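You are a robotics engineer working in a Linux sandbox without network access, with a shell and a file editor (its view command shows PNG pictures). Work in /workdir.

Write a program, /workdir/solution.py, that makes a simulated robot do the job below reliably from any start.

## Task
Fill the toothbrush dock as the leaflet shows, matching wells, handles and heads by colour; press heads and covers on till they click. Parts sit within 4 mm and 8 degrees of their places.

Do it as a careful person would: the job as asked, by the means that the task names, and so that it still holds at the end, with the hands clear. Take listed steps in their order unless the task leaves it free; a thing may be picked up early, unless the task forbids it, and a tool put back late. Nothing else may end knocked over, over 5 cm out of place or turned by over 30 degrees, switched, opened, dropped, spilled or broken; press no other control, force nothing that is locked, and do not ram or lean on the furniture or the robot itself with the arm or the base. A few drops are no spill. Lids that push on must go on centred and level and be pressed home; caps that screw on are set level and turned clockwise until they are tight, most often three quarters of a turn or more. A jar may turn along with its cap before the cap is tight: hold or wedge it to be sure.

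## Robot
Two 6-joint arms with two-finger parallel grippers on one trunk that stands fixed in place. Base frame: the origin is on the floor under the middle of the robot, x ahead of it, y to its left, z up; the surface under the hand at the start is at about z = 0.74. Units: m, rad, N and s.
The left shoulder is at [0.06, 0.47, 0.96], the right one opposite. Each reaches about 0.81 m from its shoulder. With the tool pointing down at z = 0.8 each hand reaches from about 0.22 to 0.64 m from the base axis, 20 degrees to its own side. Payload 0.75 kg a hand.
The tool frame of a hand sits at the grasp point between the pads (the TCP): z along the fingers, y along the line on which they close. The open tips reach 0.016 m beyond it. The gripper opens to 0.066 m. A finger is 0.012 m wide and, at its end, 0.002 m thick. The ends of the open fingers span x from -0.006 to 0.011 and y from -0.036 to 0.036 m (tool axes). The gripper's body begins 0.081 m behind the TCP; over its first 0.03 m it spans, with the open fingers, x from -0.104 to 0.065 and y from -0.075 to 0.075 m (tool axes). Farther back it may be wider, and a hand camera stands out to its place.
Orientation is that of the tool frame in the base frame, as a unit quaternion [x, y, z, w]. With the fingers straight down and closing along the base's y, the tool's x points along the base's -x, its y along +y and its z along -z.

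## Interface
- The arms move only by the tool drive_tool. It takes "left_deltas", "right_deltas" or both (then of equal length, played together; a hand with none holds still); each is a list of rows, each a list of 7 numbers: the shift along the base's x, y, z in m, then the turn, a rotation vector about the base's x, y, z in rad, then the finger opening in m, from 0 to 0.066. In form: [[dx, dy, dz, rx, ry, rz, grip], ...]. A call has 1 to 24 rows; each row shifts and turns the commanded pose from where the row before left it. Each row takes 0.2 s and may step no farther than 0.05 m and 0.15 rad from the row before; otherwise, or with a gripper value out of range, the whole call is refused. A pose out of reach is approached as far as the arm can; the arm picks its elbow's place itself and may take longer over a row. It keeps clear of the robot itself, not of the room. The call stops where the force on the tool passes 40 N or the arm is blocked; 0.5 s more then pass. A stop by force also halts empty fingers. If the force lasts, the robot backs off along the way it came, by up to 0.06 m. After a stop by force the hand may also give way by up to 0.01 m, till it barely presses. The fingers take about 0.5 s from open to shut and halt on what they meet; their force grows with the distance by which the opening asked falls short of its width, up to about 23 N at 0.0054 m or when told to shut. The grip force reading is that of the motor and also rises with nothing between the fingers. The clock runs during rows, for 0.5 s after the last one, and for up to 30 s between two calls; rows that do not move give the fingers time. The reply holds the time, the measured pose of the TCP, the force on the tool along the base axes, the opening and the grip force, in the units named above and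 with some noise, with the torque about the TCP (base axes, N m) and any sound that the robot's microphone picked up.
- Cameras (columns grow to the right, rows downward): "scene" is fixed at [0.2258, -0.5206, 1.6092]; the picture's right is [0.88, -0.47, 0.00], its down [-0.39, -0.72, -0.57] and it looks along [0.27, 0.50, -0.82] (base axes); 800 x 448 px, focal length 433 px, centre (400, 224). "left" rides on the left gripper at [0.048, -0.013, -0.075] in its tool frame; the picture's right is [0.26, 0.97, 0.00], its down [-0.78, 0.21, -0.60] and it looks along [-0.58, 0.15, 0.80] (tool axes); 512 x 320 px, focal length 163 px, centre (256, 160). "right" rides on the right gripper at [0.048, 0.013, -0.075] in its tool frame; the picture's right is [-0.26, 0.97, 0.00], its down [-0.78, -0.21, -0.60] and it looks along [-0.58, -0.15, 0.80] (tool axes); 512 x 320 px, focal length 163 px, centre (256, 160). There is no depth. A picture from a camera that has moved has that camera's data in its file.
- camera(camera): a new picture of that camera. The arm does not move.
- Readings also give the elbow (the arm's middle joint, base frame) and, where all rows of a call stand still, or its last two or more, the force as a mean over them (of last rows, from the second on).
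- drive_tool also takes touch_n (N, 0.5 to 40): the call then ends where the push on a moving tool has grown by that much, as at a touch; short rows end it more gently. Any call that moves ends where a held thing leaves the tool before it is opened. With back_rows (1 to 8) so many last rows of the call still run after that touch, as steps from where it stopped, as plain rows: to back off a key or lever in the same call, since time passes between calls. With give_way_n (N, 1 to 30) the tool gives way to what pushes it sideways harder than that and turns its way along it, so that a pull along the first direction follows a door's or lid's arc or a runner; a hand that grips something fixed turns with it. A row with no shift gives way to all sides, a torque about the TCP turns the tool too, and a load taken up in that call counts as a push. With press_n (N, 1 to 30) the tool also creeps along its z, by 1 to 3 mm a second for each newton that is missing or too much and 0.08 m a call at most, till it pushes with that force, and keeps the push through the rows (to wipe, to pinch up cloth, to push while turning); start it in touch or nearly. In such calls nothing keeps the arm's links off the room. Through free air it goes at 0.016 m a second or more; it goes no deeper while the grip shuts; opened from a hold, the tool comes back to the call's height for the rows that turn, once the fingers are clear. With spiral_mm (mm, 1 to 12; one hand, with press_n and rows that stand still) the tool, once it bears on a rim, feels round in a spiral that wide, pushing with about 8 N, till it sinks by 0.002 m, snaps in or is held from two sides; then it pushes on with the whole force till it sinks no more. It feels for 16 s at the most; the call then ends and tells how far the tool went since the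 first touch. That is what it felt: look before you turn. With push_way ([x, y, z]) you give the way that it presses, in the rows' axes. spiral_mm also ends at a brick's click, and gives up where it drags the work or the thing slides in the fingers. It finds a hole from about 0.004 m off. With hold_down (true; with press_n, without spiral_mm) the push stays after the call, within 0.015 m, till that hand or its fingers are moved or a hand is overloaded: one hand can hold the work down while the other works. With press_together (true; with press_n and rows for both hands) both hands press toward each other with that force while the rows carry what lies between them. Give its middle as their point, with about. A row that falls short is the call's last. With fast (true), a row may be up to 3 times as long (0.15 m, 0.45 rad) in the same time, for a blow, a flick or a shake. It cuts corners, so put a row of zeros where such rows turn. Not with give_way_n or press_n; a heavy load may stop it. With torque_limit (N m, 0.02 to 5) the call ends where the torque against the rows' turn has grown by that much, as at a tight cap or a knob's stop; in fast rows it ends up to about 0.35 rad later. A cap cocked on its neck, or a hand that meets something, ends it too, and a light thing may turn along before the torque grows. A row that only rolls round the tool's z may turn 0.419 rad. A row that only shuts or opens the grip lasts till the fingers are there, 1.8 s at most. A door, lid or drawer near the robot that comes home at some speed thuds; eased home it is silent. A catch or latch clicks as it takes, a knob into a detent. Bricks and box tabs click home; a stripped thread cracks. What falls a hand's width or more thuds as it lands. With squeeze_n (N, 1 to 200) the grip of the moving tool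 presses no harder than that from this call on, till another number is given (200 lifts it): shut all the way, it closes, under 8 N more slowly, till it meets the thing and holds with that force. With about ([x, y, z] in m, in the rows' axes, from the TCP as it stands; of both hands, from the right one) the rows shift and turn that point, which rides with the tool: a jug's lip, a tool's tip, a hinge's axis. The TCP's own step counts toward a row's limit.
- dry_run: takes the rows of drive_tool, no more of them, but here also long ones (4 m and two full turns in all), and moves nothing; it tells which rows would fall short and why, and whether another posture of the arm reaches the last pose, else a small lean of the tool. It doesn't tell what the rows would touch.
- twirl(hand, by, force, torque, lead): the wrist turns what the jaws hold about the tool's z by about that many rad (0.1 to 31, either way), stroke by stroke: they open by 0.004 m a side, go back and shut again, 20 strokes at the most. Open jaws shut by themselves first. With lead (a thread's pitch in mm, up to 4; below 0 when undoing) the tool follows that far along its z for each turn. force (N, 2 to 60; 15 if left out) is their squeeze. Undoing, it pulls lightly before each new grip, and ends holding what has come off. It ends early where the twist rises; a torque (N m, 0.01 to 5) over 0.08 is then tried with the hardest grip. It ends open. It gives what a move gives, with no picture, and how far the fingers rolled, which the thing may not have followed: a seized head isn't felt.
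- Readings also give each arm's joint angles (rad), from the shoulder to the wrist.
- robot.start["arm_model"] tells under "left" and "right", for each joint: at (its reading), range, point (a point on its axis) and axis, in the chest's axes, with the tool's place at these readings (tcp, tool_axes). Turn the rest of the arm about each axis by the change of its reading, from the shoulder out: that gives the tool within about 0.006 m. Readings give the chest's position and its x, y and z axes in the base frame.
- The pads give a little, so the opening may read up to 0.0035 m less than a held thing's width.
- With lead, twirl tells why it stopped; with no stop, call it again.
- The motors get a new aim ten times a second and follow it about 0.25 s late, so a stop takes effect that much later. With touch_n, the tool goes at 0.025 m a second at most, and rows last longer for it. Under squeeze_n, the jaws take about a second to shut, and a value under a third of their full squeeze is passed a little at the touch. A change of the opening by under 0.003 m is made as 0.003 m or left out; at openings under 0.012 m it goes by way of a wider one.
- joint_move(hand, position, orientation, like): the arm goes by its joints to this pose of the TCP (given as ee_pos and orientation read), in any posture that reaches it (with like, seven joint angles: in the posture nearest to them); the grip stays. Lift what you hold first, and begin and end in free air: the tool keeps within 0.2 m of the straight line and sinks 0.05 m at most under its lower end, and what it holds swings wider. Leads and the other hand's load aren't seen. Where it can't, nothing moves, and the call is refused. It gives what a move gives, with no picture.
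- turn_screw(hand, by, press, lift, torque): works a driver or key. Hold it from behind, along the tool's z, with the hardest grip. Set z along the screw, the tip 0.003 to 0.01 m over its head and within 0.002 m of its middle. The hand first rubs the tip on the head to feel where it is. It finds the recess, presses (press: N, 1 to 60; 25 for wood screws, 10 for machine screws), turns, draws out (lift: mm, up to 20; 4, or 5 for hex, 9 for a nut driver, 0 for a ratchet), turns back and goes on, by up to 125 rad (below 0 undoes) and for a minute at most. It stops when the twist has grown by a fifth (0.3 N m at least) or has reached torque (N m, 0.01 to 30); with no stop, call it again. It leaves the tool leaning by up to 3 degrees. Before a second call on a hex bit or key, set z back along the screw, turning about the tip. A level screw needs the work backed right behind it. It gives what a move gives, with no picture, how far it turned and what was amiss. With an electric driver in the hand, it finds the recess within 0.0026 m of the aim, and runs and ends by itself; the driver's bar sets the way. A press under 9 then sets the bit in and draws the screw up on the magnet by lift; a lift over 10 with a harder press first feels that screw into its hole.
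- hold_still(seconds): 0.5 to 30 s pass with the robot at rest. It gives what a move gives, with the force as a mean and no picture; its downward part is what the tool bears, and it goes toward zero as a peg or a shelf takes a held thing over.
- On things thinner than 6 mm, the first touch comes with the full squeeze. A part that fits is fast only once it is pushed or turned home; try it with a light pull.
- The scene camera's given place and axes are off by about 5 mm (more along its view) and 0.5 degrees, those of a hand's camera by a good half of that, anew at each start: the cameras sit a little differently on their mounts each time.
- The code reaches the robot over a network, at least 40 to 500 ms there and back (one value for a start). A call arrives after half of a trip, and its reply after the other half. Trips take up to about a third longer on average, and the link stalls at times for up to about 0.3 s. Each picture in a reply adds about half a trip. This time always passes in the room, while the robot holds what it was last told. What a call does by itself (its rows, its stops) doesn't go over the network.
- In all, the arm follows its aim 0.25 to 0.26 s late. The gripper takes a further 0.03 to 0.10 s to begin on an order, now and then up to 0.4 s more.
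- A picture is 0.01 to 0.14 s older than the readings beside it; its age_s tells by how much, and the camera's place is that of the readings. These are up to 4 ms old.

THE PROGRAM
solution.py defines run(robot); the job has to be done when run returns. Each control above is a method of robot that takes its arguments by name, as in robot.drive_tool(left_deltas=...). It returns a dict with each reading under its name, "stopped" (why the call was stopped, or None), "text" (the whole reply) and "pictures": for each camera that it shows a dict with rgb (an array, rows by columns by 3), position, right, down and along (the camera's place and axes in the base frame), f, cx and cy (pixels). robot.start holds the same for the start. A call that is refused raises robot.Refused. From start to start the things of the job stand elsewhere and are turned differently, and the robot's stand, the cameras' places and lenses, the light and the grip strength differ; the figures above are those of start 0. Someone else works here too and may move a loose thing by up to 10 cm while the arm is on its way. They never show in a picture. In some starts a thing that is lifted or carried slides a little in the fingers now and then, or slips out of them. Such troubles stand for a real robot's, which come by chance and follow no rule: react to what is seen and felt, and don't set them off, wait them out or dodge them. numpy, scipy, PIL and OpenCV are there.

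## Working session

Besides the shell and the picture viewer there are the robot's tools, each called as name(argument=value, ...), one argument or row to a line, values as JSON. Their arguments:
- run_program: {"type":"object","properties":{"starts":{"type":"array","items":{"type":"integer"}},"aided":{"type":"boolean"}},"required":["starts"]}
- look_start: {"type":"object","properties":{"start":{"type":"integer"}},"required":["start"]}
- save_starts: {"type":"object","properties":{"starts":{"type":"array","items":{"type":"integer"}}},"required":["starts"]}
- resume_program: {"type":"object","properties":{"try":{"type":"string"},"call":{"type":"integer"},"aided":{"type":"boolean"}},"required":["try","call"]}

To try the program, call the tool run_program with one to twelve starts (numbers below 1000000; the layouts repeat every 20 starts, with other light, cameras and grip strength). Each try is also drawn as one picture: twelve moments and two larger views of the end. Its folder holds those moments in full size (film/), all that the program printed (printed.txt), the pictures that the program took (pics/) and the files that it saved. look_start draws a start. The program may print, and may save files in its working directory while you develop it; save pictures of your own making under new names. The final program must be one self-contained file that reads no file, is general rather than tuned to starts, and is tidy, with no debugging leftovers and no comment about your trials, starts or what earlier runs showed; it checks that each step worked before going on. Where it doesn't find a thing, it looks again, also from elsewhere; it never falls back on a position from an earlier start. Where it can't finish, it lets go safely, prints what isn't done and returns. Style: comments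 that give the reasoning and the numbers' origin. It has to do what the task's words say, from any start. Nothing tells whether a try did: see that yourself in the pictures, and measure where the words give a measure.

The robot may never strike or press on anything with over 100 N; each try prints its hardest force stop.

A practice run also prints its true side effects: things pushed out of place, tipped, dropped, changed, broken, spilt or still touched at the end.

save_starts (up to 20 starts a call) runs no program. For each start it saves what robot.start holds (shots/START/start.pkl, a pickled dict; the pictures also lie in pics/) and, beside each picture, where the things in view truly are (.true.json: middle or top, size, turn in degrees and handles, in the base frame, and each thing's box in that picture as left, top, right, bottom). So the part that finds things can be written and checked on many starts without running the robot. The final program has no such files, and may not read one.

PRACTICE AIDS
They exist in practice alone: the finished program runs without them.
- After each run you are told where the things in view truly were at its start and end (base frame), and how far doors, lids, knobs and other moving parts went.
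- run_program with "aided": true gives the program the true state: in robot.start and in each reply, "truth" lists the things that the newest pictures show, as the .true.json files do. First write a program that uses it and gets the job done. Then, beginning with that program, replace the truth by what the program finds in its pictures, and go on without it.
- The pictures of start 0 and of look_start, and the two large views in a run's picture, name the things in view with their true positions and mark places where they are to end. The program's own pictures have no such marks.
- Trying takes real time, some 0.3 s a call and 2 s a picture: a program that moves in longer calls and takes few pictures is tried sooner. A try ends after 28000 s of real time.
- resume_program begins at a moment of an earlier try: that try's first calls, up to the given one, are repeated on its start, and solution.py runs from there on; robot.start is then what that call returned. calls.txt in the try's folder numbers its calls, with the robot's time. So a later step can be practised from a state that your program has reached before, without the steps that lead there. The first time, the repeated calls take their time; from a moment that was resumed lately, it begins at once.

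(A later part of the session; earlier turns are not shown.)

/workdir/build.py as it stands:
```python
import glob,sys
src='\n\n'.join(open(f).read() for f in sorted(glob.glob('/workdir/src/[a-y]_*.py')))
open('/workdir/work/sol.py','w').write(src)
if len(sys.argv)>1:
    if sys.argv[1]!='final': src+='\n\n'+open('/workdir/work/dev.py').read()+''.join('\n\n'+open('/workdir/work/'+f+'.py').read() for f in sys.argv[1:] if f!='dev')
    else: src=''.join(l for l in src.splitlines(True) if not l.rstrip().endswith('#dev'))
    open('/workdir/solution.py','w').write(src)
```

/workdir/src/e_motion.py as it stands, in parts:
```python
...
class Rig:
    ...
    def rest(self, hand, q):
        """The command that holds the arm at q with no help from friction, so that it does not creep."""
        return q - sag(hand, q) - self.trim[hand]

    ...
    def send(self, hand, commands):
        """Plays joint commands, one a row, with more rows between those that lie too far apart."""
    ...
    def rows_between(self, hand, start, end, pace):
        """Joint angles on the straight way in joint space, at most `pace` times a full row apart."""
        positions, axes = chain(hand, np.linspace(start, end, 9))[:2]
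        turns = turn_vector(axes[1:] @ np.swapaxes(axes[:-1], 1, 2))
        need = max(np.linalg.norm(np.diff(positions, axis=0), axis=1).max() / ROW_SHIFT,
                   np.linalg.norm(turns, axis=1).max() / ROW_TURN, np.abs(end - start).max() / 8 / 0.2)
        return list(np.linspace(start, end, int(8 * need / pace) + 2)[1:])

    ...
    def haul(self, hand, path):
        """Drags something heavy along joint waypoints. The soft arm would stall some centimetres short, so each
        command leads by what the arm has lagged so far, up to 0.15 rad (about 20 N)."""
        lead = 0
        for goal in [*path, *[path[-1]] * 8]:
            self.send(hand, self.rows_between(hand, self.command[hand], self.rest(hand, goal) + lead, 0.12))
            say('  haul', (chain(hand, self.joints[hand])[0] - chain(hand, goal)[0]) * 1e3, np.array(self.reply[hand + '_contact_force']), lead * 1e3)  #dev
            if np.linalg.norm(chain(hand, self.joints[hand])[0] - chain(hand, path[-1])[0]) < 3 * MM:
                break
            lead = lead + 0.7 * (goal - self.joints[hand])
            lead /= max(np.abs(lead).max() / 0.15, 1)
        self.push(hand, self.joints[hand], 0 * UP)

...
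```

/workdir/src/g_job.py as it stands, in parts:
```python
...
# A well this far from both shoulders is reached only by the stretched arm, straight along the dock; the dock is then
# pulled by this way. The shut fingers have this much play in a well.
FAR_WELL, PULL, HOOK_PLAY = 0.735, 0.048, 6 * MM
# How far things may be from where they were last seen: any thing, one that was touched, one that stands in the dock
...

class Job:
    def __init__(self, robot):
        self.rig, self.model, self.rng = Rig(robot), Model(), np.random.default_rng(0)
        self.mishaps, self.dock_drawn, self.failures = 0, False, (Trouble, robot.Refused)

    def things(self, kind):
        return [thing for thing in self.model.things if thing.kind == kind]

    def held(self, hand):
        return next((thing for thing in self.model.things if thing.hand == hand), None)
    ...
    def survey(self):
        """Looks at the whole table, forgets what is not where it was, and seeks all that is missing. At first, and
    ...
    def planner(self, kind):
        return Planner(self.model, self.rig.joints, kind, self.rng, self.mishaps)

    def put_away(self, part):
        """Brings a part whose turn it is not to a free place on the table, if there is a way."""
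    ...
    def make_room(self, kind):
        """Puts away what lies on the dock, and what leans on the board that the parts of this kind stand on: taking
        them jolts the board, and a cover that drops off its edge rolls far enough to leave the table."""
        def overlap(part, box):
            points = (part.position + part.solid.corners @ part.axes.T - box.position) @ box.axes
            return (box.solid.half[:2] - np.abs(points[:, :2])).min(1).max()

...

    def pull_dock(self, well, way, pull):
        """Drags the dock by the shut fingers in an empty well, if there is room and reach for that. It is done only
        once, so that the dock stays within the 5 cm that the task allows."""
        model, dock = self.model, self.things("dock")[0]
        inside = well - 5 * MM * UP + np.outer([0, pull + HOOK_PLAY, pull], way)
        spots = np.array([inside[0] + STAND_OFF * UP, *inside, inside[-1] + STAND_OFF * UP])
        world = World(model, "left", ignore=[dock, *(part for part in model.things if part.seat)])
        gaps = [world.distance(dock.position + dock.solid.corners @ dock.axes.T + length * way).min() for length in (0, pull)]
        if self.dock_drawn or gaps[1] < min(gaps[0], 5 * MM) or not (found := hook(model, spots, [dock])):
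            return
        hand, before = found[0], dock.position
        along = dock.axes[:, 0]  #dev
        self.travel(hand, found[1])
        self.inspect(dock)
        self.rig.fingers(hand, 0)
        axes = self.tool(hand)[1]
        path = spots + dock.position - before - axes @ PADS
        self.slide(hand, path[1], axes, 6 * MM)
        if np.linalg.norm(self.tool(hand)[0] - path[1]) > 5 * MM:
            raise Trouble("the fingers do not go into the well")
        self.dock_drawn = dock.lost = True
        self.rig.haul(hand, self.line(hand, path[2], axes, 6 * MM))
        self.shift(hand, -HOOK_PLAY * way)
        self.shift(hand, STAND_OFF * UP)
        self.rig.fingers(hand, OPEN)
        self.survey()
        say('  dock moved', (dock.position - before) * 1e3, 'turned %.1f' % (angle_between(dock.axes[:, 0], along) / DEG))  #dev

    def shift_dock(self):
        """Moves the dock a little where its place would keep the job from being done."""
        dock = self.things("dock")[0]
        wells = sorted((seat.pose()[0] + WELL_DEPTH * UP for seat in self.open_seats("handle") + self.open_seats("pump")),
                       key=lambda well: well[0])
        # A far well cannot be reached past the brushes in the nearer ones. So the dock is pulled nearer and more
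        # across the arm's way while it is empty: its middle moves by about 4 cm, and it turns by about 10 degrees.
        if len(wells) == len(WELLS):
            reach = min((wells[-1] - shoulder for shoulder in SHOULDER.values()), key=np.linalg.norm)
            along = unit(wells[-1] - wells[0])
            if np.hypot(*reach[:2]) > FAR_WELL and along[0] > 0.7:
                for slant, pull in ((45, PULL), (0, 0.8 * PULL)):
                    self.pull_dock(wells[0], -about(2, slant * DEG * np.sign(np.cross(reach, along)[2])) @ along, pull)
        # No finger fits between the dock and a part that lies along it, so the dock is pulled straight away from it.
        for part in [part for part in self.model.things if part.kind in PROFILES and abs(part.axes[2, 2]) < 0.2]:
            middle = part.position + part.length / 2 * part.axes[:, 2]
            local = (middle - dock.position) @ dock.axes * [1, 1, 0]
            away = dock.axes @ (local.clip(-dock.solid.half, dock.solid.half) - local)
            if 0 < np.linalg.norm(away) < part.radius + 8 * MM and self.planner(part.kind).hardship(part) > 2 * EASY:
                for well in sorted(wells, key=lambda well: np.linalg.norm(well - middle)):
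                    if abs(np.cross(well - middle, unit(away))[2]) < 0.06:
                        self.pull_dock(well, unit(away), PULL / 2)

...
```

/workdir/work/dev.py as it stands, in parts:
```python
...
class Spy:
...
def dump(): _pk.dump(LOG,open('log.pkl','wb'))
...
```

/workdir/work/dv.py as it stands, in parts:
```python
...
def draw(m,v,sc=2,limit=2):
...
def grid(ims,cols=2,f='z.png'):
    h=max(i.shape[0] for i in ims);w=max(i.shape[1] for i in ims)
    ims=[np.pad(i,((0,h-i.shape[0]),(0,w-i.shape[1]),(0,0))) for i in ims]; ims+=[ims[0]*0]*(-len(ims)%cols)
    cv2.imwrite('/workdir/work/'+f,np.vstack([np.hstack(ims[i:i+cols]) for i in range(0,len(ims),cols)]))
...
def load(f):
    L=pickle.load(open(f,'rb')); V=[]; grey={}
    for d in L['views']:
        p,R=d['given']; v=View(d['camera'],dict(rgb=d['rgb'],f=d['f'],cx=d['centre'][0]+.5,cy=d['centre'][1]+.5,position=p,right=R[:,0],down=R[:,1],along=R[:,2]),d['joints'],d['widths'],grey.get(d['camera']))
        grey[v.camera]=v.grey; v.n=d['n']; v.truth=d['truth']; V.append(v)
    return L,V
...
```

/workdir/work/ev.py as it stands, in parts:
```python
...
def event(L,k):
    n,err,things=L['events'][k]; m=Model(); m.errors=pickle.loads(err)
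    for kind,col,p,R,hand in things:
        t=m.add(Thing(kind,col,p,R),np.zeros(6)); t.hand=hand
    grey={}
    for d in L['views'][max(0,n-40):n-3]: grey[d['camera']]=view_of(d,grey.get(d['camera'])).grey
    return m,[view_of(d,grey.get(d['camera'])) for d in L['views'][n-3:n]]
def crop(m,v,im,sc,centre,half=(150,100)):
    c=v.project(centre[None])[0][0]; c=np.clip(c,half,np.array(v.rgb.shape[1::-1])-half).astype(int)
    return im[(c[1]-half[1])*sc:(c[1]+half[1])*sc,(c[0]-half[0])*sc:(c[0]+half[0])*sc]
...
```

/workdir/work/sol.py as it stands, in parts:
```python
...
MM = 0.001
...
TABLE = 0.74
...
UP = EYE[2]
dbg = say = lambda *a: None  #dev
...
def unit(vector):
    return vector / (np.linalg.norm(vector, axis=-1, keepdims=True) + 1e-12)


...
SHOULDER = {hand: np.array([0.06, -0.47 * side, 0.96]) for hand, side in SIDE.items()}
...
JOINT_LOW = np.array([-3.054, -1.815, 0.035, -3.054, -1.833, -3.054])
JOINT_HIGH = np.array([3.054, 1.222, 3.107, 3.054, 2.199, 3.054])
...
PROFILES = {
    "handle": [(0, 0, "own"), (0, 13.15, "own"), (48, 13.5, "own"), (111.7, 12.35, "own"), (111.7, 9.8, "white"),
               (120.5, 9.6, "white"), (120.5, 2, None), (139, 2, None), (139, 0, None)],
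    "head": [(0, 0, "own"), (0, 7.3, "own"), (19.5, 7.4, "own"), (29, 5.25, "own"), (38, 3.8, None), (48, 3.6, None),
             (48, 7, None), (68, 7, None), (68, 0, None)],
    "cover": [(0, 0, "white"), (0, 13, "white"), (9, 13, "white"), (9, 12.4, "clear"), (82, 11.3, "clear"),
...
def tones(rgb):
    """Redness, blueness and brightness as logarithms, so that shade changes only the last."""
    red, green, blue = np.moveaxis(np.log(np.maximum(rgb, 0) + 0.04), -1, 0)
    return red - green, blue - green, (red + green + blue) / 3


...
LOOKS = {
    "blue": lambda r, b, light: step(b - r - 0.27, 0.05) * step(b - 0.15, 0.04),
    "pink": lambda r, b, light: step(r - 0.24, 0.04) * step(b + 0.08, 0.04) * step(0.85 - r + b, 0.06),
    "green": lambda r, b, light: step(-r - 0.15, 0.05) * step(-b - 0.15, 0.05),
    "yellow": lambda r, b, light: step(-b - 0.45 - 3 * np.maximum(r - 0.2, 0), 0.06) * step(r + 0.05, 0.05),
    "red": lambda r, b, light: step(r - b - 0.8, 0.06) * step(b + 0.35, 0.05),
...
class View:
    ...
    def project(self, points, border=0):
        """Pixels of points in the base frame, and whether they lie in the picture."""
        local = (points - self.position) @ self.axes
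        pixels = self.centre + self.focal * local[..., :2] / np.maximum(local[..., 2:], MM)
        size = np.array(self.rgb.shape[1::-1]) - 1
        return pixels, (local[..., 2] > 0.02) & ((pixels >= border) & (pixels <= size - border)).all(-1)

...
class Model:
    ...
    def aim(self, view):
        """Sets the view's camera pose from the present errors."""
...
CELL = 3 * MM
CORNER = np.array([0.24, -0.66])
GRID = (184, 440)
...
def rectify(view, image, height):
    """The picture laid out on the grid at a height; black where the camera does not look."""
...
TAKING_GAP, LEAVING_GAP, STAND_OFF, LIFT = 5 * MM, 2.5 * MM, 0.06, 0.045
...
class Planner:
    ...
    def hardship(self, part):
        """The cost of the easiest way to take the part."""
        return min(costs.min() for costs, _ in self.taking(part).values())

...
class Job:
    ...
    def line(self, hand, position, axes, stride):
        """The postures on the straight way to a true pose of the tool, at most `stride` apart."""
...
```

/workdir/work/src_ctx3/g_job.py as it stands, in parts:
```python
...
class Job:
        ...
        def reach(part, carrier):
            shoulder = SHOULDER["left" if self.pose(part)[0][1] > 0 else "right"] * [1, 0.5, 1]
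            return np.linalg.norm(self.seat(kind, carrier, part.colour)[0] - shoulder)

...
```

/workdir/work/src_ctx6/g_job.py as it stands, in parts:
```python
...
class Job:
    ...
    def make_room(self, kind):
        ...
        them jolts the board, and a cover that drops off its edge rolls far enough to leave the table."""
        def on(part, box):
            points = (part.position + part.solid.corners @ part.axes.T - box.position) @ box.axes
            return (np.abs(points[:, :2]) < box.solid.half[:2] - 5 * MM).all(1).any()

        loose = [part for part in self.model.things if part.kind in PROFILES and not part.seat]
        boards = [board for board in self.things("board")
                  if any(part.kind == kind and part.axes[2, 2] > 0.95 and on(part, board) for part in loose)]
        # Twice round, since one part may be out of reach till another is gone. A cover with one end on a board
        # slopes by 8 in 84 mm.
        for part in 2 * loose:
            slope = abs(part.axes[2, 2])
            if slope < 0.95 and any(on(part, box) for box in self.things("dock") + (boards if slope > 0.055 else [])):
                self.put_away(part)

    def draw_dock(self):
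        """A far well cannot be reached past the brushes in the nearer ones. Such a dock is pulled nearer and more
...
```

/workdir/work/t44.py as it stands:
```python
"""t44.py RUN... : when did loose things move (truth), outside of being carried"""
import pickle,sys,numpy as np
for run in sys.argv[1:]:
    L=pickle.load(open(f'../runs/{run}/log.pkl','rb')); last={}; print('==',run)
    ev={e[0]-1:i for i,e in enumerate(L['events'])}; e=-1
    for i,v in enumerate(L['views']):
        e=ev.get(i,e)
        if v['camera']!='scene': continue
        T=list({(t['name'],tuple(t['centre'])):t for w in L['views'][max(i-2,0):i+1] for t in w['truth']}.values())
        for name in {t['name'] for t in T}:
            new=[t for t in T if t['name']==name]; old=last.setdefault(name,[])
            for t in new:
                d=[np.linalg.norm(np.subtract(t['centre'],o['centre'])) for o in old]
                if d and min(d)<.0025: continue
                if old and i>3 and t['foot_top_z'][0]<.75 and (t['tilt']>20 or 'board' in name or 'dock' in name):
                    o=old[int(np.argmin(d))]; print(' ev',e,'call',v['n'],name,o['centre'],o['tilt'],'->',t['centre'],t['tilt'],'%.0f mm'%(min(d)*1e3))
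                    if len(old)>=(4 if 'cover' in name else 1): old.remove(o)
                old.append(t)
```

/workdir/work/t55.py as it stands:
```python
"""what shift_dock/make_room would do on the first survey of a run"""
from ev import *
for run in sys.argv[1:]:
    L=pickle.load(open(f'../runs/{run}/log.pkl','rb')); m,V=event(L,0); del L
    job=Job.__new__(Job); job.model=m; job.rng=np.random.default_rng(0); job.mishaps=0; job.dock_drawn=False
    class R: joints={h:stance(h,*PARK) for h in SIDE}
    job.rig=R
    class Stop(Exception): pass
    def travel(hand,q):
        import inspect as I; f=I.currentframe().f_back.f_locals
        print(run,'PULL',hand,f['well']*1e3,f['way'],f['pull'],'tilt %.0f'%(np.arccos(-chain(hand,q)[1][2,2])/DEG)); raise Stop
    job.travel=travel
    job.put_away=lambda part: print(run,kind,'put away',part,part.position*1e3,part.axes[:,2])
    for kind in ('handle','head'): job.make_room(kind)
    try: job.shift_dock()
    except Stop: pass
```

```bash
cd /workdir/work && python3 t44.py 019_start8 2>&1 | grep -i cover | head -20; sed -n 170,195p ../runs/019_start8/debug.txt | grep -v settle | cut -c1-190; python3 - <<'E'
from ev import *
L,V=load('/workdir/runs/019_start8/log.pkl'); m,_=event(L,0)
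ims=[]
c=np.array([.57,-.38,.75])
for v in V[:17]:
    m.aim(v); d=np.linalg.norm(v.position-c); px,seen=v.project(c[None],30)
    if seen[0] and d<.36:
        im=draw(m,v,4); ims.append(crop(m,v,im,4,c,(70,60)))
grid(ims[:6],3)
for t in m.things:
    if t.kind=='board': print(t.position*1e3,t.axes[:,0]); 
b=[t for t in m.things if t.kind=='board' and t.position[1]<0][0]
for t in m.things:
    if t.kind in('cover','head'): print(t,(t.position-b.position)@b.axes*1e3,(t.position+t.length*t.axes[:,2]-b.position)@b.axes*1e3)
E
```

```text
 ev 19 call 245 brush cover [0.42, -0.059, 0.799] 89 -> [0.418, -0.061, 0.753] 90 46 mm
 ev 45 call 608 brush cover [0.418, -0.061, 0.753] 90 -> [0.414, -0.073, 0.753] 90 13 mm
aside cover right t 480 cost 3.51 slant 120 [ 69.   0. -26.] q [ 0.9  0.8  1.4 -0.7  0.7  1.4] [378. -60. 753.] [1. 0. 0.]
  look cover [143 169] | low:
   event 17
   vs truth cover [0.3 0.6 0.4] tilt 96.0/96 [0.736, 0.777] hold 
  width 24.2
  !! 229 heard: thud
keys {'heard'}
  look cover [ 93 122] | low: cover [12 63]
   event 18
   vs truth cover [ 1.4  0.5 -1.6] tilt 90.8/89 [0.782, 0.816] hold [ 69.4   0.6 -24.7]
  look cover [147 166] | low: cover [26 81]
   event 19
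   vs truth cover [-0.5  1.7 -0.3] tilt 88.9/90 [0.738, 0.768] hold 
aside cover right t 537 cost 2.97 slant 70 [67.9  0.  34.8] q [ 0.7  0.6  2.3 -0.1 -1.   0. ] [ 420. -120.  740.] [0. 0. 1.]
  look cover [ 21 134] | low: cover [ 21 134]
   event 20
   vs truth cover [142.4 -72.    3. ] tilt 84.1/90 [0.735, 0.771] hold 
TROUBLE the cover is not where it was
revise dock [ 546 1151] board [306 339] board [427 497] blue handle [586 857] pink handle [629 872] green handle [602 870] yellow handle [654 908] pump [1077 1188] blue head [161 254] pink h
  gone cover
cover strength 0.15 [573.1 206.1 766.7] [-0.1  0.1  1. ]
  worst fit 0.67 afresh False
survey t 647 15 things; missing [('cover', None)]
[ 554.85 -260.28  740.  ] [-0.05  1.    0.  ]
[577.93 305.83 740.  ] [-0.04  1.   -0.  ]
blue head [24.46 31.38  7.26] [25.16 32.04 75.25]
pink head [-75.48  31.59   7.53] [-76.54  31.09  75.52]
green head [74.9  31.6   7.27] [74.43 32.05 75.26]
yellow head [-26.    31.18   6.91] [-26.21  31.27  74.91]
cover [-100.96   -4.41   20.47] [-141.62  -77.5    12.72]
cover [ 98.75 171.9   11.8 ] [ 14.9  176.82  12.57]
cover [-137.23  -18.26   11.88] [-97.33  55.14  20.63]
cover [  1.81 137.93  12.08] [-73.57 174.98  12.96]
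```

View /workdir/work/z.png

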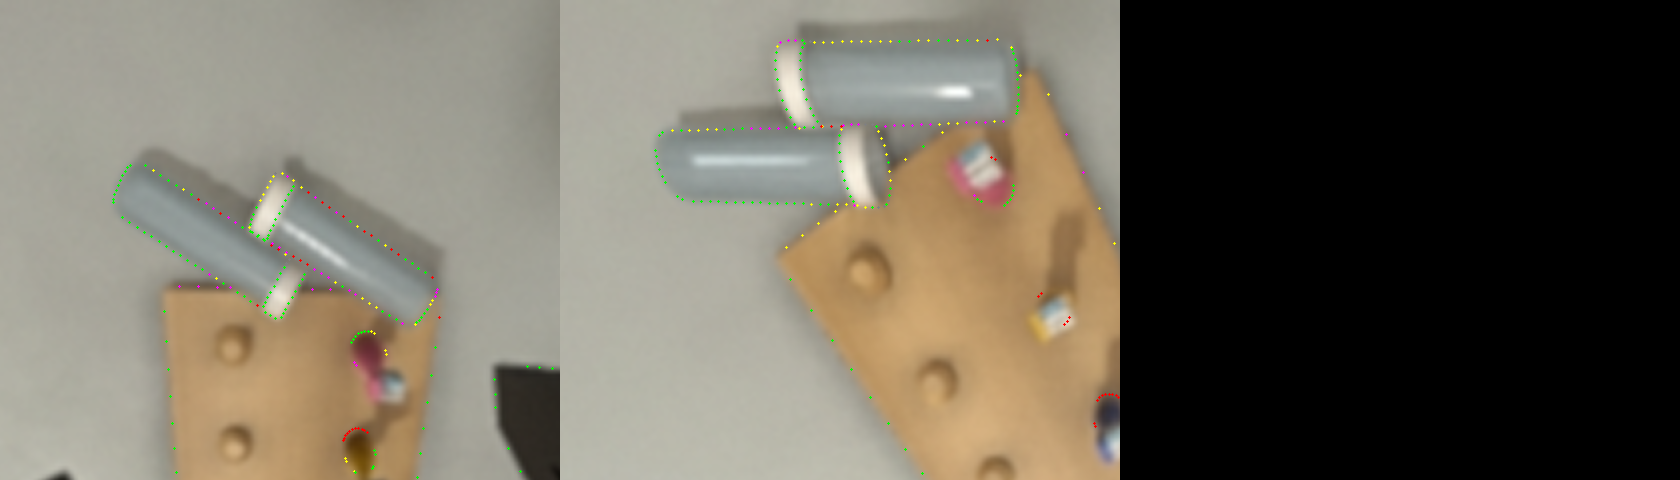

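```bash
cd /workdir && python3 - <<'E'
p='src/g_job.py'; s=open(p).read()
old=s[s.index('        def overlap(part, box):'):s.index('    def pull_dock(self')]
new='''        def on(part, box):
            points = (part.position + part.solid.corners @ part.axes.T - box.position) @ box.axes
            return (np.abs(points[:, :2]) < box.solid.half[:2] - 5 * MM).all(1).any()

        loose = [part for part in self.model.things if part.kind in PROFILES and not part.seat]
        boards = [board for board in self.things("board")
                  if any(part.kind == kind and part.axes[2, 2] > 0.95 and on(part, board) for part in loose)]
        for box in self.things("dock") + boards:
            # The outermost first, for the others would set it rolling; twice round, since one part may be out of reach
            # till another is gone. A cover with one end on a board slopes by 8 in 84 mm.
            for part in 2 * sorted(loose, key=lambda part: -abs(np.cross(part.position - box.position, part.axes[:, 2])[2])):
                if 0.055 * (box.kind == "board") <= abs(part.axes[2, 2]) < 0.95 and on(part, box):
                    self.put_away(part)

'''
s=s.replace(old,new); open(p,'w').write(s)
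E
cat > work/p_room.py <<'E'
def run(robot):
    job=Job(Spy(robot))
    try:
        job.survey(); job.shift_dock()
        if not job.dock_drawn: job.make_room('head')
        else:
            P=job.planner('cover'); say('hardship',[round(float(P.hardship(c)),1) for c in job.things('cover')])
    except Exception:
        import traceback; dbg(traceback.format_exc()); print(traceback.format_exc()[-300:])
    dump()
say=dbg
E
python3 build.py p_room
```

```text
(no output)
```

run_program(
  starts=[8,28,13,3],
  aided=true,
)

```text
start 8: the program ran to its end; ended at 193 s after 70 calls; force stops 0; side effects: none; picture: runs/020_start8/film.png
truly, at the start (base frame, m): toothbrush dock middle [0.581, 0.009, 0.758], turned -92.0 degrees; blue toothbrush handle middle [0.612, 0.305, 0.817], turned -88.0 degrees; pink toothbrush handle middle [0.609, 0.377, 0.817], turned -88.0 degrees; green toothbrush handle middle [0.615, 0.233, 0.817], turned -88.0 degrees; yellow toothbrush handle middle [0.547, 0.267, 0.817], turned -88.0 degrees; toothpaste pump middle [0.441, 0.111, 0.757], turned -80.0 degrees; blue brush head middle [0.522, -0.238, 0.782], turned -87.0 degrees; brush cover middle [0.602, -0.38, 0.756], turned -101.0 degrees; pink brush head middle [0.527, -0.338, 0.782], turned -87.0 degrees; brush cover middle [0.378, -0.215, 0.753], turned 180.0 degrees; green brush head middle [0.519, -0.188, 0.782], turned -87.0 degrees; brush cover middle [0.542, -0.378, 0.757], turned -27.0 degrees; yellow brush head middle [0.524, -0.288, 0.782], turned -87.0 degrees; brush cover middle [0.4, -0.306, 0.753], turned 157.0 degrees; brush head board middle [0.555, -0.261, 0.749], turned -87.0 degrees; handle board middle [0.579, 0.304,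 0.744], turned -88.0 degrees
truly, at the end (base frame, m): toothbrush dock middle [0.581, 0.009, 0.758], turned -92.0 degrees; blue toothbrush handle middle [0.612, 0.305, 0.817], turned -88.0 degrees; pink toothbrush handle middle [0.609, 0.377, 0.817], turned -88.0 degrees; green toothbrush handle middle [0.615, 0.233, 0.817], turned -88.0 degrees; yellow toothbrush handle middle [0.547, 0.267, 0.817], turned -88.0 degrees; toothpaste pump middle [0.441, 0.111, 0.757], turned -80.0 degrees; blue brush head middle [0.522, -0.238, 0.782], turned -87.0 degrees; brush cover middle [0.586, -0.417, 0.753], turned 67.0 degrees; pink brush head middle [0.527, -0.338, 0.782], turned -87.0 degrees; brush cover middle [0.378, -0.215, 0.753], turned 180.0 degrees; green brush head middle [0.519, -0.188, 0.782], turned -87.0 degrees; brush cover middle [0.419, -0.061, 0.782], turned -94.0 degrees; yellow brush head middle [0.524, -0.288, 0.782], turned -87.0 degrees; brush cover middle [0.4, -0.306, 0.753], turned 157.0 degrees; brush head board middle [0.555, -0.261, 0.749], turned -87.0 degrees; handle board middle [0.579, 0.304, 0.744], turned -88.0 degrees
ect(part, *others)[part]
                ~~~~~~~~~~~~^^^^^^^^^^^^^^^
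  File "solution.py", line 1829, in inspect
    self.lose(thing)
    ~~~~~~~~~^^^^^^^
  File "solution.py", line 1841, in lose
    raise Trouble(f"the {thing} is not where it was")
<run_path>.Trouble: the cover is not where it was

start 28: the program ran to its end; ended at 173 s after 70 calls; force stops 0; side effects: none; picture: runs/020_start28/film.png
truly, at the start (base frame, m): toothbrush dock middle [0.581, 0.009, 0.758], turned -92.0 degrees; blue toothbrush handle middle [0.612, 0.305, 0.817], turned -88.0 degrees; pink toothbrush handle middle [0.609, 0.377, 0.817], turned -88.0 degrees; green toothbrush handle middle [0.615, 0.233, 0.817], turned -88.0 degrees; yellow toothbrush handle middle [0.547, 0.266, 0.817], turned -88.0 degrees; toothpaste pump middle [0.441, 0.111, 0.757], turned -80.0 degrees; blue brush head middle [0.522, -0.238, 0.782], turned -87.0 degrees; brush cover middle [0.602, -0.381, 0.756], turned -101.0 degrees; pink brush head middle [0.527, -0.338, 0.782], turned -87.0 degrees; brush cover middle [0.378, -0.215, 0.753], turned 180.0 degrees; green brush head middle [0.519, -0.188, 0.782], turned -87.0 degrees; brush cover middle [0.541, -0.378, 0.757], turned -27.0 degrees; yellow brush head middle [0.524, -0.288, 0.782], turned -87.0 degrees; brush cover middle [0.4, -0.306, 0.753], turned 157.0 degrees; brush head board middle [0.555, -0.261, 0.749], turned -87.0 degrees; handle board middle [0.579, 0.304, 0.744], turned -88.0 degrees
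truly, at the end (base frame, m): toothbrush dock middle [0.581, 0.009, 0.758], turned -92.0 degrees; blue toothbrush handle middle [0.612, 0.305, 0.817], turned -88.0 degrees; pink toothbrush handle middle [0.609, 0.377, 0.817], turned -88.0 degrees; green toothbrush handle middle [0.615, 0.233, 0.817], turned -88.0 degrees; yellow toothbrush handle middle [0.547, 0.266, 0.817], turned -88.0 degrees; toothpaste pump middle [0.441, 0.111, 0.757], turned -80.0 degrees; blue brush head middle [0.522, -0.238, 0.782], turned -87.0 degrees; brush cover middle [0.551, -0.491, 0.753], turned 66.0 degrees; pink brush head middle [0.527, -0.338, 0.782], turned -87.0 degrees; brush cover middle [0.378, -0.215, 0.753], turned 180.0 degrees; green brush head middle [0.519, -0.188, 0.782], turned -87.0 degrees; brush cover middle [0.418, -0.059, 0.782], turned -85.0 degrees; yellow brush head middle [0.524, -0.288, 0.782], turned -87.0 degrees; brush cover middle [0.4, -0.306, 0.753], turned 157.0 degrees; brush head board middle [0.555, -0.262, 0.749], turned -87.0 degrees; handle board middle [0.579, 0.304, 0.744], turned -88.0 degrees
ect(part, *others)[part]
                ~~~~~~~~~~~~^^^^^^^^^^^^^^^
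  File "solution.py", line 1829, in inspect
    self.lose(thing)
    ~~~~~~~~~^^^^^^^
  File "solution.py", line 1841, in lose
    raise Trouble(f"the {thing} is not where it was")
<run_path>.Trouble: the cover is not where it was

start 13: the program ran to its end; ended at 243 s after 105 calls; force stops 0; side effects: none; picture: runs/020_start13/film.png
truly, at the start (base frame, m): toothbrush dock middle [0.584, 0.091, 0.758], turned -15.0 degrees; blue toothbrush handle middle [0.606, 0.367, 0.817], turned -90.0 degrees; pink toothbrush handle middle [0.606, 0.439, 0.817], turned -90.0 degrees; green toothbrush handle middle [0.606, 0.295, 0.817], turned -90.0 degrees; yellow toothbrush handle middle [0.54, 0.331, 0.817], turned -90.0 degrees; toothpaste pump middle [0.481, 0.262, 0.803], turned -17.0 degrees; blue brush head middle [0.537, -0.193, 0.782], turned -91.0 degrees; brush cover middle [0.599, -0.093, 0.753], turned 173.0 degrees; pink brush head middle [0.534, -0.293, 0.782], turned -91.0 degrees; brush cover middle [0.581, -0.354, 0.753], turned -141.0 degrees; green brush head middle [0.538, -0.143, 0.782], turned -91.0 degrees; brush cover middle [0.628, -0.242, 0.761], turned 5.0 degrees; yellow brush head middle [0.535, -0.243, 0.782], turned -91.0 degrees; brush cover middle [0.534, -0.35, 0.753], turned -148.0 degrees; brush head board middle [0.568, -0.219, 0.749], turned -91.0 degrees
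truly, at the end (base frame, m): toothbrush dock middle [0.557, 0.08, 0.758], turned -8.0 degrees; blue toothbrush handle middle [0.606, 0.367, 0.817], turned -90.0 degrees; pink toothbrush handle middle [0.606, 0.439, 0.817], turned -90.0 degrees; green toothbrush handle middle [0.606, 0.295, 0.817], turned -90.0 degrees; yellow toothbrush handle middle [0.54, 0.331, 0.817], turned -90.0 degrees; toothpaste pump middle [0.481, 0.262, 0.803], turned -17.0 degrees; blue brush head middle [0.537, -0.193, 0.782], turned -91.0 degrees; brush cover middle [0.599, -0.093, 0.753], turned 173.0 degrees; pink brush head middle [0.534, -0.293, 0.782], turned -91.0 degrees; brush cover middle [0.581, -0.354, 0.753], turned -141.0 degrees; green brush head middle [0.538, -0.143, 0.782], turned -91.0 degrees; brush cover middle [0.628, -0.242, 0.761], turned 5.0 degrees; yellow brush head middle [0.535, -0.243, 0.782], turned -91.0 degrees; brush cover middle [0.534, -0.35, 0.753], turned -148.0 degrees

start 3: the program ran to its end; ended at 149 s after 63 calls; force stops 0; side effects: none; picture: runs/020_start3/film.png
truly, at the start (base frame, m): toothbrush dock middle [0.589, 0.123, 0.758], turned -86.0 degrees; blue toothbrush handle middle [0.618, 0.415, 0.817], turned -88.0 degrees; pink toothbrush handle middle [0.615, 0.487, 0.817], turned -88.0 degrees; green toothbrush handle middle [0.621, 0.343, 0.817], turned -88.0 degrees; yellow toothbrush handle middle [0.554, 0.376, 0.817], turned -88.0 degrees; toothpaste pump middle [0.523, 0.428, 0.811], turned 90.0 degrees; blue brush head middle [0.538, -0.14, 0.782], turned -90.0 degrees; brush cover middle [0.477, -0.068, 0.753], turned 82.0 degrees; pink brush head middle [0.538, -0.24, 0.782], turned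 -90.0 degrees; brush cover middle [0.571, -0.304, 0.753], turned 30.0 degrees; green brush head middle [0.538, -0.09, 0.782], turned -90.0 degrees; brush cover middle [0.513, -0.301, 0.753], turned 28.0 degrees; yellow brush head middle [0.538, -0.19, 0.782], turned -90.0 degrees; brush cover middle [0.607, -0.04, 0.752], turned 93.0 degrees; brush head board middle [0.57, -0.165, 0.749], turned -90.0 degrees; handle board middle [0.585, 0.413, 0.744], turned -88.0 degrees
truly, at the end (base frame, m): toothbrush dock middle [0.585, 0.134, 0.758], turned -86.0 degrees; blue toothbrush handle middle [0.618, 0.415, 0.817], turned -88.0 degrees; pink toothbrush handle middle [0.615, 0.487, 0.817], turned -88.0 degrees; green toothbrush handle middle [0.621, 0.343, 0.817], turned -88.0 degrees; yellow toothbrush handle middle [0.554, 0.376, 0.817], turned -88.0 degrees; toothpaste pump middle [0.523, 0.428, 0.811], turned 90.0 degrees; blue brush head middle [0.538, -0.14, 0.782], turned -90.0 degrees; brush cover middle [0.477, -0.068, 0.753], turned 82.0 degrees; pink brush head middle [0.538, -0.24, 0.782], turned -90.0 degrees; brush cover middle [0.571, -0.304, 0.753], turned 30.0 degrees; green brush head middle [0.538, -0.09, 0.782], turned -90.0 degrees; brush cover middle [0.513, -0.301, 0.753], turned 28.0 degrees; yellow brush head middle [0.538, -0.19, 0.782], turned -90.0 degrees; brush cover middle [0.607, -0.04, 0.752], turned 93.0 degrees; brush head board middle [0.57, -0.165, 0.749], turned -90.0 degrees; toothbrush dock leaflet middle [0.84, 0.075, 0.873], turned -96.0 degrees
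": rows.tolist()}))
    ~~~~~~~~~~~^^^^^^^^^^^^^^^^^^^^^^^^^^^^^^^^^^^^^^^^^^^^^^^^^^^^^^^^^^^^^^^^^^^^^^^^^^^^^
  File "solution.py", line 1167, in accept
    raise Trouble(f"the {hand} arm fell short: {reply['stopped'] or 'out of reach'}")
<run_path>.Trouble: the left arm fell short: out of reach
```

```bash
cd /workdir; grep -h "haul\|dock moved\|hardship\|!!" runs/020_start13/debug.txt runs/020_start3/debug.txt | cut -c1-220; grep -h "^aside\|look\|width\|!!" runs/020_start8/debug.txt runs/020_start28/debug.txt | cut -c1-200
```

```text
  haul [ 3.6  2.  -1.2] [ 4.  -3.7 -1.1] 0.0
  haul [ 4.6  5.  -3.5] [ 7.4 -3.4 -1.9] [ 5.1 -5.1  7.   0.  -1.8  5.5]
  haul [ 8.3  7.8 -1.8] [12.4 -4.1 -3.9] [ 13.  -10.8   9.3   2.7   0.4   8.4]
  haul [10.4 10.   1. ] [11.5 -0.9 -3.5] [ 25.8 -14.8  12.6   9.    2.6   3.3]
  haul [10.7 10.3  4. ] [10.4  2.8  0.7] [ 43.4 -13.8  13.2  12.8   4.7   2. ]
  haul [7.1 5.  6. ] [11.8  0.  -1.7] [61.8 -7.4 10.9 16.3  6.5  2.9]
  haul [10.7  6.5  5.9] [14.   0.2  1.2] [71.   0.8 10.4 22.4  6.2  4.1]
  haul [8.9 3.3 6.2] [14.2  5.4  6.5] [85.4  6.3 14.7 27.7  5.5  2.9]
  haul [6.  1.4 6.7] [16.8  3.4  8.3] [95.2 13.4 17.  32.5  9.5  0.6]
  haul [4.6 0.7 6.6] [13.   6.8  9.5] [101.   22.2  17.2  36.   12.9  -0.1]
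  haul [4.7 0.5 6.3] [15.   7.7 13. ] [105.1  31.1  16.8  38.6  15.2  -0.8]
  haul [4.3 0.  5.8] [14.3  8.1 15.1] [109.1  37.7  20.5  41.3  13.5  -3.2]
  haul [ 4.4 -0.   5.8] [17.   6.8 20.2] [112.8  43.9  23.4  42.6  13.8  -5.4]
  haul [ 4.4 -0.1  5.7] [17.1  8.5 23.2] [116.6  50.   26.8  44.   13.5  -6.1]
  haul [ 4.4 -0.   5.8] [17.8  8.4 23.5] [120.3  56.6  28.5  45.3  15.7  -5.5]
  haul [ 4.4 -0.   5.8] [18.   9.7 25.9] [124.   62.9  31.4  46.8  16.1  -4.7]
  haul [ 4.4 -0.   5.8] [17.5 10.  28.9] [127.7  69.1  34.4  48.3  16.4  -3.8]
  dock moved [-27.3 -11.    0. ] turned 7.5
hardship [1.9, 2.0, 3.4, 1.9]
  haul [ 0.3 -3.9 -1. ] [ 6.7 -6.2 -0.8] 0.0
  haul [-1.6 -7.4  0.8] [ 8.8 -8.6 -3.4] [-3.2 -6.1  8.   0.   3.4 -3.2]
  haul [-4.5 -9.7  3.1] [  9.3 -10.1  -1. ] [ -9.5 -11.2  17.9  -6.5   4.3   1.6]
  haul [ -6.  -11.8   4.5] [  9.1 -12.7  -1.9] [-20.4  -9.8  20.3  -9.3   7.6   1.6]
  haul [ -7.4 -12.9   5.4] [  4.6 -11.7   0.6] [-34.5  -5.8  20.6  -9.6  11.4   0.7]
  haul [ -8.  -14.7   5.9] [  6.  -15.3   2.3] [-49.7   0.2  19.8 -14.4  12.7   1.6]
  haul [ -7.8 -13.5   5.9] [ -1.7 -12.7   4.2] [-66.7   6.4  18.9 -21.7  15.8   2.1]
  haul [ -7.5 -12.2   6. ] [ -5.9 -12.    6.7] [-83.4  13.7  16.3 -23.6  18.7  -0.4]
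  haul [ -7.1 -11.6   5.9] [ -8.5 -11.1   8.2] [-97.9  21.2  14.3 -29.2  18.3   0.6]
  haul [ -6.3 -11.2   5.9] [ -7.4 -12.6  13.9] [-112.2   26.9   17.6  -30.1   10.2   -1.5]
  haul [ -5.8 -11.9   5.6] [ 2.7 -3.6  3.7] [-125.9   33.    19.3  -29.9    6.5   -4.5]
  haul [ -5.9 -11.8   5.6] [ 5.6 -8.   1.2] [-139.5   38.5   19.3  -34.3    9.4   -5.4]
  haul [ -6.1 -11.7   5.7] [ 4.4 -8.5  2.3] [-150.    45.3   12.8  -38.    20.1   -4.6]
  haul [ -6.1 -11.6   5.7] [ 4.7 -7.8  0.4] [-150.    49.1    5.3  -41.3   29.    -2. ]
  !! 63 left hand out of reach, approached as far as the arm can: row 2 (row 2: joint 2 at its end (1 is at the shoulder); short by 0.024 m and 0.035 rad)
keys {'right_contact_force', 'right_finger_force', 'truth', 'pictures', 'left_orientation', 'right_joint angles', 'left_ft_torque', 'left_contact_force', 'right_ft_torque', 'left_width', 'right_ee_pos
aside cover right t 91 cost 2.75 slant 70 [67.9  0.  34.8] q [ 0.9  0.7  2.1  0.  -0.8 -0. ] [420. -60. 740.] [0. 0. 1.]
  look cover [ 97 123] | low:
  width 24.6
  look cover [133 162] | low: cover [11 59]
  look cover [155 176] | low: cover [14 61]
aside cover right t 173 cost 3.46 slant 110 [47.2  0.  -4.2] q [ 1.   0.7  1.5 -0.   0.5 -0. ] [309.  -36.4 753. ] [0.5 0.9 0. ]
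  look cover [ 14 113] | low: cover [ 14 113]
    self.look_closely(part)
  File "solution.py", line 1834, in look_closely
keys {'left_ft_torque', 'right_finger_force', 'right_orientation', 'left_contact_force', 'chest position', 'left_finger_force', 'left_elbow', 'truth', 'text', 'right_width', 'left_joint angles', 'left
aside cover right t 80 cost 2.70 slant 70 [67.9  0.  34.8] q [ 0.9  0.7  2.1  0.  -0.8 -0. ] [420. -60. 740.] [0. 0. 1.]
  look cover [ 93 112] | low:
  width 24.0
  look cover [ 81 103] | low: cover [ 7 54]
  look cover [127 146] | low: cover [ 6 53]
aside cover right t 156 cost 3.58 slant 120 [ 69.   0. -26.] q [ 1.2  0.9  1.3 -0.7  0.8  1.6] [288.   0. 753.] [1. 0. 0.]
  look cover [ 4 60] | low: cover [ 4 60]
    self.look_closely(part)
  File "solution.py", line 1834, in look_closely
```

```bash
cd /workdir && python3 - <<'E'
p='src/g_job.py'; s=open(p).read()
s=s.replace('''# pulled by this way. The shut fingers have this much play in a well.
FAR_WELL, PULL, HOOK_PLAY = 0.735, 0.048, 6 * MM''','''# pulled by this way. The shut fingers have this much play in a well, and under load their taper rides up this far.
FAR_WELL, PULL, HOOK_PLAY, HOOK_RISE = 0.735, 0.048, 10 * MM, 6 * MM''')
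s=s.replace('''        inside = well - 5 * MM * UP + np.outer([0, pull + HOOK_PLAY, pull], way)
        spots = np.array([inside[0] + STAND_OFF * UP, *inside, inside[-1] + STAND_OFF * UP])
''','''        stations = [(0, STAND_OFF), (0, 0), (pull + HOOK_PLAY, HOOK_RISE), (pull, STAND_OFF)]
        spots = well - 5 * MM * UP + np.array(stations) @ [way, UP]
''')
s=s.replace('''                       key=lambda well: well[0])
''','''                       key=lambda well: np.linalg.norm(from_shoulder(well)))
''')
s=s.replace('''            reach = min((wells[-1] - shoulder for shoulder in SHOULDER.values()), key=np.linalg.norm)
            along = unit(wells[-1] - wells[0])
            if np.hypot(*reach[:2]) > FAR_WELL and along[0] > 0.7:''','''            reach, along = from_shoulder(wells[-1]), unit(wells[-1] - wells[0])
            if np.hypot(*reach[:2]) > FAR_WELL and along[0] > 0.7:''')
s=s.replace('''                for well in sorted(wells, key=lambda well: np.linalg.norm(well - middle)):
''','''                for well in wells:
''')
s=s.replace('''class Job:
''','''def from_shoulder(point):
    return min((point - shoulder for shoulder in SHOULDER.values()), key=np.linalg.norm)


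class Job:
''')
open(p,'w').write(s)
p='src/e_motion.py'; s=open(p).read()
s=s.replace('''            self.send(hand, self.rows_between(hand, self.command[hand], self.rest(hand, goal) + lead, 0.12))
''','''            command = np.clip(self.rest(hand, goal) + lead, JOINT_LOW + 0.02, JOINT_HIGH - 0.02)
            self.send(hand, self.rows_between(hand, self.command[hand], command, 0.12))
''').replace("*[path[-1]] * 8]","*[path[-1]] * 6]").replace("path[-1])[0]) < 3 * MM","path[-1])[0]) < 4 * MM")
open(p,'w').write(s)
E
python3 build.py p_room; cd work; python3 t55.py $(cd ../runs; ls -d 019_* 018_start{0,4,6,11,12} 014_start{1,2,14}) | grep PULL
```

```text
019_start13 PULL left [476.55 123.27 776.  ] [-0.87 -0.5   0.  ] 0.048 tilt 2
019_start3 PULL left [580.99 238.01 776.  ] [-0.07  1.   -0.  ] 0.024 tilt 11
019_start5 PULL left [469.52 105.51 776.  ] [-0.88 -0.47  0.  ] 0.048 tilt 3
```

run_program(
  starts=[33,23],
  aided=true,
)

```text
start 33: the program ran to its end; ended at 220 s after 98 calls; force stops 0; side effects: none; picture: runs/021_start33/film.png
truly, at the start (base frame, m): toothbrush dock middle [0.584, 0.091, 0.758], turned -15.0 degrees; blue toothbrush handle middle [0.606, 0.367, 0.817], turned -90.0 degrees; pink toothbrush handle middle [0.606, 0.439, 0.817], turned -90.0 degrees; green toothbrush handle middle [0.606, 0.295, 0.817], turned -90.0 degrees; yellow toothbrush handle middle [0.54, 0.331, 0.817], turned -90.0 degrees; toothpaste pump middle [0.481, 0.262, 0.803], turned -17.0 degrees; blue brush head middle [0.537, -0.193, 0.782], turned -91.0 degrees; brush cover middle [0.599, -0.093, 0.753], turned 173.0 degrees; pink brush head middle [0.534, -0.293, 0.782], turned -91.0 degrees; brush cover middle [0.581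, -0.354, 0.753], turned -141.0 degrees; green brush head middle [0.538, -0.143, 0.782], turned -91.0 degrees; brush cover middle [0.628, -0.242, 0.761], turned 5.0 degrees; yellow brush head middle [0.535, -0.243, 0.782], turned -91.0 degrees; brush cover middle [0.534, -0.35, 0.753], turned -148.0 degrees; brush head board middle [0.568, -0.219, 0.749], turned -91.0 degrees
truly, at the end (base frame, m): toothbrush dock middle [0.55, 0.079, 0.758], turned -7.0 degrees; blue toothbrush handle middle [0.606, 0.367, 0.817], turned -90.0 degrees; pink toothbrush handle middle [0.606, 0.439, 0.817], turned -90.0 degrees; green toothbrush handle middle [0.606, 0.295, 0.817], turned -90.0 degrees; yellow toothbrush handle middle [0.54, 0.331, 0.817], turned -90.0 degrees; toothpaste pump middle [0.481, 0.262, 0.803], turned -17.0 degrees; blue brush head middle [0.537, -0.193, 0.782], turned -91.0 degrees; brush cover middle [0.599, -0.093, 0.753], turned 173.0 degrees; pink brush head middle [0.534, -0.293, 0.782], turned -91.0 degrees; brush cover middle [0.581, -0.354, 0.753], turned -141.0 degrees; green brush head middle [0.538, -0.143, 0.782], turned -91.0 degrees; brush cover middle [0.628, -0.242, 0.761], turned 5.0 degrees; yellow brush head middle [0.535, -0.243, 0.782], turned -91.0 degrees; brush cover middle [0.534, -0.35, 0.753], turned -148.0 degrees

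start 23: the program ran to its end; ended at 240 s after 94 calls; force stops 0; side effects: none; picture: runs/021_start23/film.png
truly, at the start (base frame, m): toothbrush dock middle [0.589, 0.123, 0.758], turned -86.0 degrees; blue toothbrush handle middle [0.618, 0.415, 0.817], turned -88.0 degrees; pink toothbrush handle middle [0.615, 0.487, 0.817], turned -88.0 degrees; green toothbrush handle middle [0.621, 0.343, 0.817], turned -88.0 degrees; yellow toothbrush handle middle [0.554, 0.376, 0.817], turned -88.0 degrees; toothpaste pump middle [0.523, 0.428, 0.811], turned 90.0 degrees; blue brush head middle [0.538, -0.14, 0.782], turned -90.0 degrees; brush cover middle [0.477, -0.068, 0.753], turned 82.0 degrees; pink brush head middle [0.538, -0.24, 0.782], turned -90.0 degrees; brush cover middle [0.571, -0.304, 0.753], turned 30.0 degrees; green brush head middle [0.538, -0.09, 0.782], turned -90.0 degrees; brush cover middle [0.513, -0.301, 0.753], turned 28.0 degrees; yellow brush head middle [0.538, -0.19, 0.782], turned -90.0 degrees; brush cover middle [0.607, -0.04, 0.752], turned 93.0 degrees; brush head board middle [0.57, -0.165, 0.749], turned -90.0 degrees
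truly, at the end (base frame, m): toothbrush dock middle [0.586, 0.145, 0.758], turned -85.0 degrees; blue toothbrush handle middle [0.618, 0.415, 0.817], turned -88.0 degrees; pink toothbrush handle middle [0.615, 0.487, 0.817], turned -88.0 degrees; green toothbrush handle middle [0.621, 0.343, 0.817], turned -88.0 degrees; yellow toothbrush handle middle [0.554, 0.376, 0.817], turned -88.0 degrees; toothpaste pump middle [0.523, 0.428, 0.811], turned 90.0 degrees; blue brush head middle [0.538, -0.14, 0.782], turned -90.0 degrees; brush cover middle [0.477, -0.068, 0.753], turned 82.0 degrees; pink brush head middle [0.538, -0.24, 0.782], turned -90.0 degrees; brush cover middle [0.571, -0.304, 0.753], turned 30.0 degrees; green brush head middle [0.538, -0.09, 0.782], turned -90.0 degrees; brush cover middle [0.513, -0.301, 0.753], turned 28.0 degrees; yellow brush head middle [0.538, -0.19, 0.782], turned -90.0 degrees; brush cover middle [0.607, -0.04, 0.752], turned 93.0 degrees; handle board middle [0.585, 0.413, 0.744], turned -88.0 degrees
```

```bash
cd /workdir; grep -h "haul\|dock moved\|hardship\|!!" runs/021_start33/debug.txt runs/021_start23/debug.txt | cut -c1-220
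```

```text
  haul [ 2.9  2.2 -2.5] [ 5.5 -3.6 -0.9] 0.0
  haul [ 3.5  4.  -4.2] [ 7.1 -5.  -2.5] [ 4.4 -6.5  6.5  0.8 -2.1  3.2]
  haul [ 6.6  7.  -1.6] [ 8.7 -3.6 -3.3] [ 10.4 -14.4  11.4   3.6  -2.8   3.7]
  haul [ 9.8 10.   0.4] [10.7 -2.  -3.9] [ 22.7 -16.9  11.9   4.7  -0.1   5.3]
  haul [10.2  9.3  3.1] [12.4  0.1 -1.1] [ 39.1 -16.9  12.8  10.5   0.9   2.5]
  haul [9.3 6.7 4.2] [10.8  1.8  0.7] [ 54.7 -12.2  11.5  18.1   3.5   0.7]
  haul [3.7 0.5 3.3] [11.8  1.5  0.3] [68.  -7.1 12.1 22.8  6.   2.2]
  haul [ 1.8 -0.6  2.6] [13.5 -1.8 -2.1] [70.4 -4.6 15.9 27.2  5.6 -0.3]
  haul [ 1.4 -0.5  1.9] [12.6  2.8  4.4] [71.7 -0.6 14.8 26.7  9.8  1.3]
  haul [2.7 0.7 1.7] [15.7 -1.3  2.3] [72.2  3.5 12.  28.  15.8 -2.5]
  dock moved [-34.  -12.1   0. ] turned 7.8
hardship [1.8, 3.3, 1.5, 2.0]
  haul [-2.8 -2.3 -7.6] [ 8. -4. -3.] 0.0
  haul [-0.6 -4.6 -2.1] [ 9.1 -4.9 -3.6] [-3.8 -8.9 -0.9 -0.5  3.9 -3.9]
  haul [-2.2 -9.2 -0.5] [ 9.4 -7.6 -5.7] [ -8.4 -17.2  10.6  -3.2  -1.4  -5.5]
  haul [ -4.3 -12.4   1. ] [ 8.4 -9.6 -3.6] [-18.7 -19.3  13.5  -7.    1.9  -5.2]
  haul [ -3.7 -14.9   1.7] [  8.5 -11.4  -4.4] [-34.2 -18.1  13.5  -9.2   4.1  -4.4]
  haul [ -4.2 -11.7   3.1] [  7.2 -11.8  -1.9] [-51.1 -20.4  22.3 -15.8   1.1  -2.4]
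  haul [-2.9 -5.8  3. ] [  3.5 -11.1  -1.1] [-64.5 -16.6  22.5 -22.3  -0.8  -4.1]
  haul [-1.4 -2.2  2.7] [ -0.4 -10.7   0.8] [-70.9 -11.1  19.3 -27.6  -2.4  -1.4]
  dock moved [-2.5 22.2 -0. ] turned 0.2
hardship [0.9, 0.2, 1.2, inf]
```

```bash
cd /workdir/work && python3 - <<'E'
from ev import *
ims=[]
for run in ('020_start28','019_start3','019_start5','019_start10'):
    L,V=load(f'/workdir/runs/{run}/log.pkl'); m,_=event(L,0)
    tot=0;w=0
    for v in V[:17]:
        m.aim(v); ok=(1-cv2.dilate(LOOKS['black'](*tones(v.image)),np.ones((5,5)))).astype(np.float32)*(v.camera!='scene' or .3)
        r=rectify(v,np.dstack([v.rgb*ok[...,None],ok]).astype(np.float32),TABLE); tot=tot+r
    im=(tot[...,:3]/(tot[...,3:]+1e-3)).clip(0,255).astype(np.uint8)[::-1,::-1,::-1].copy()
    im=cv2.resize(im,None,fx=1.7,fy=1.7)
    for y in np.arange(-.6,.61,.1):
        u=int((GRID[1]-(y-CORNER[1])/CELL)*1.7); cv2.line(im,(u,0),(u,12),(0,0,255),1); cv2.putText(im,'%.1f'%y,(u-12,25),0,.4,(0,0,255),1)
    ims.append(im)
grid(ims,2)
E
```

```text
(no output)
```

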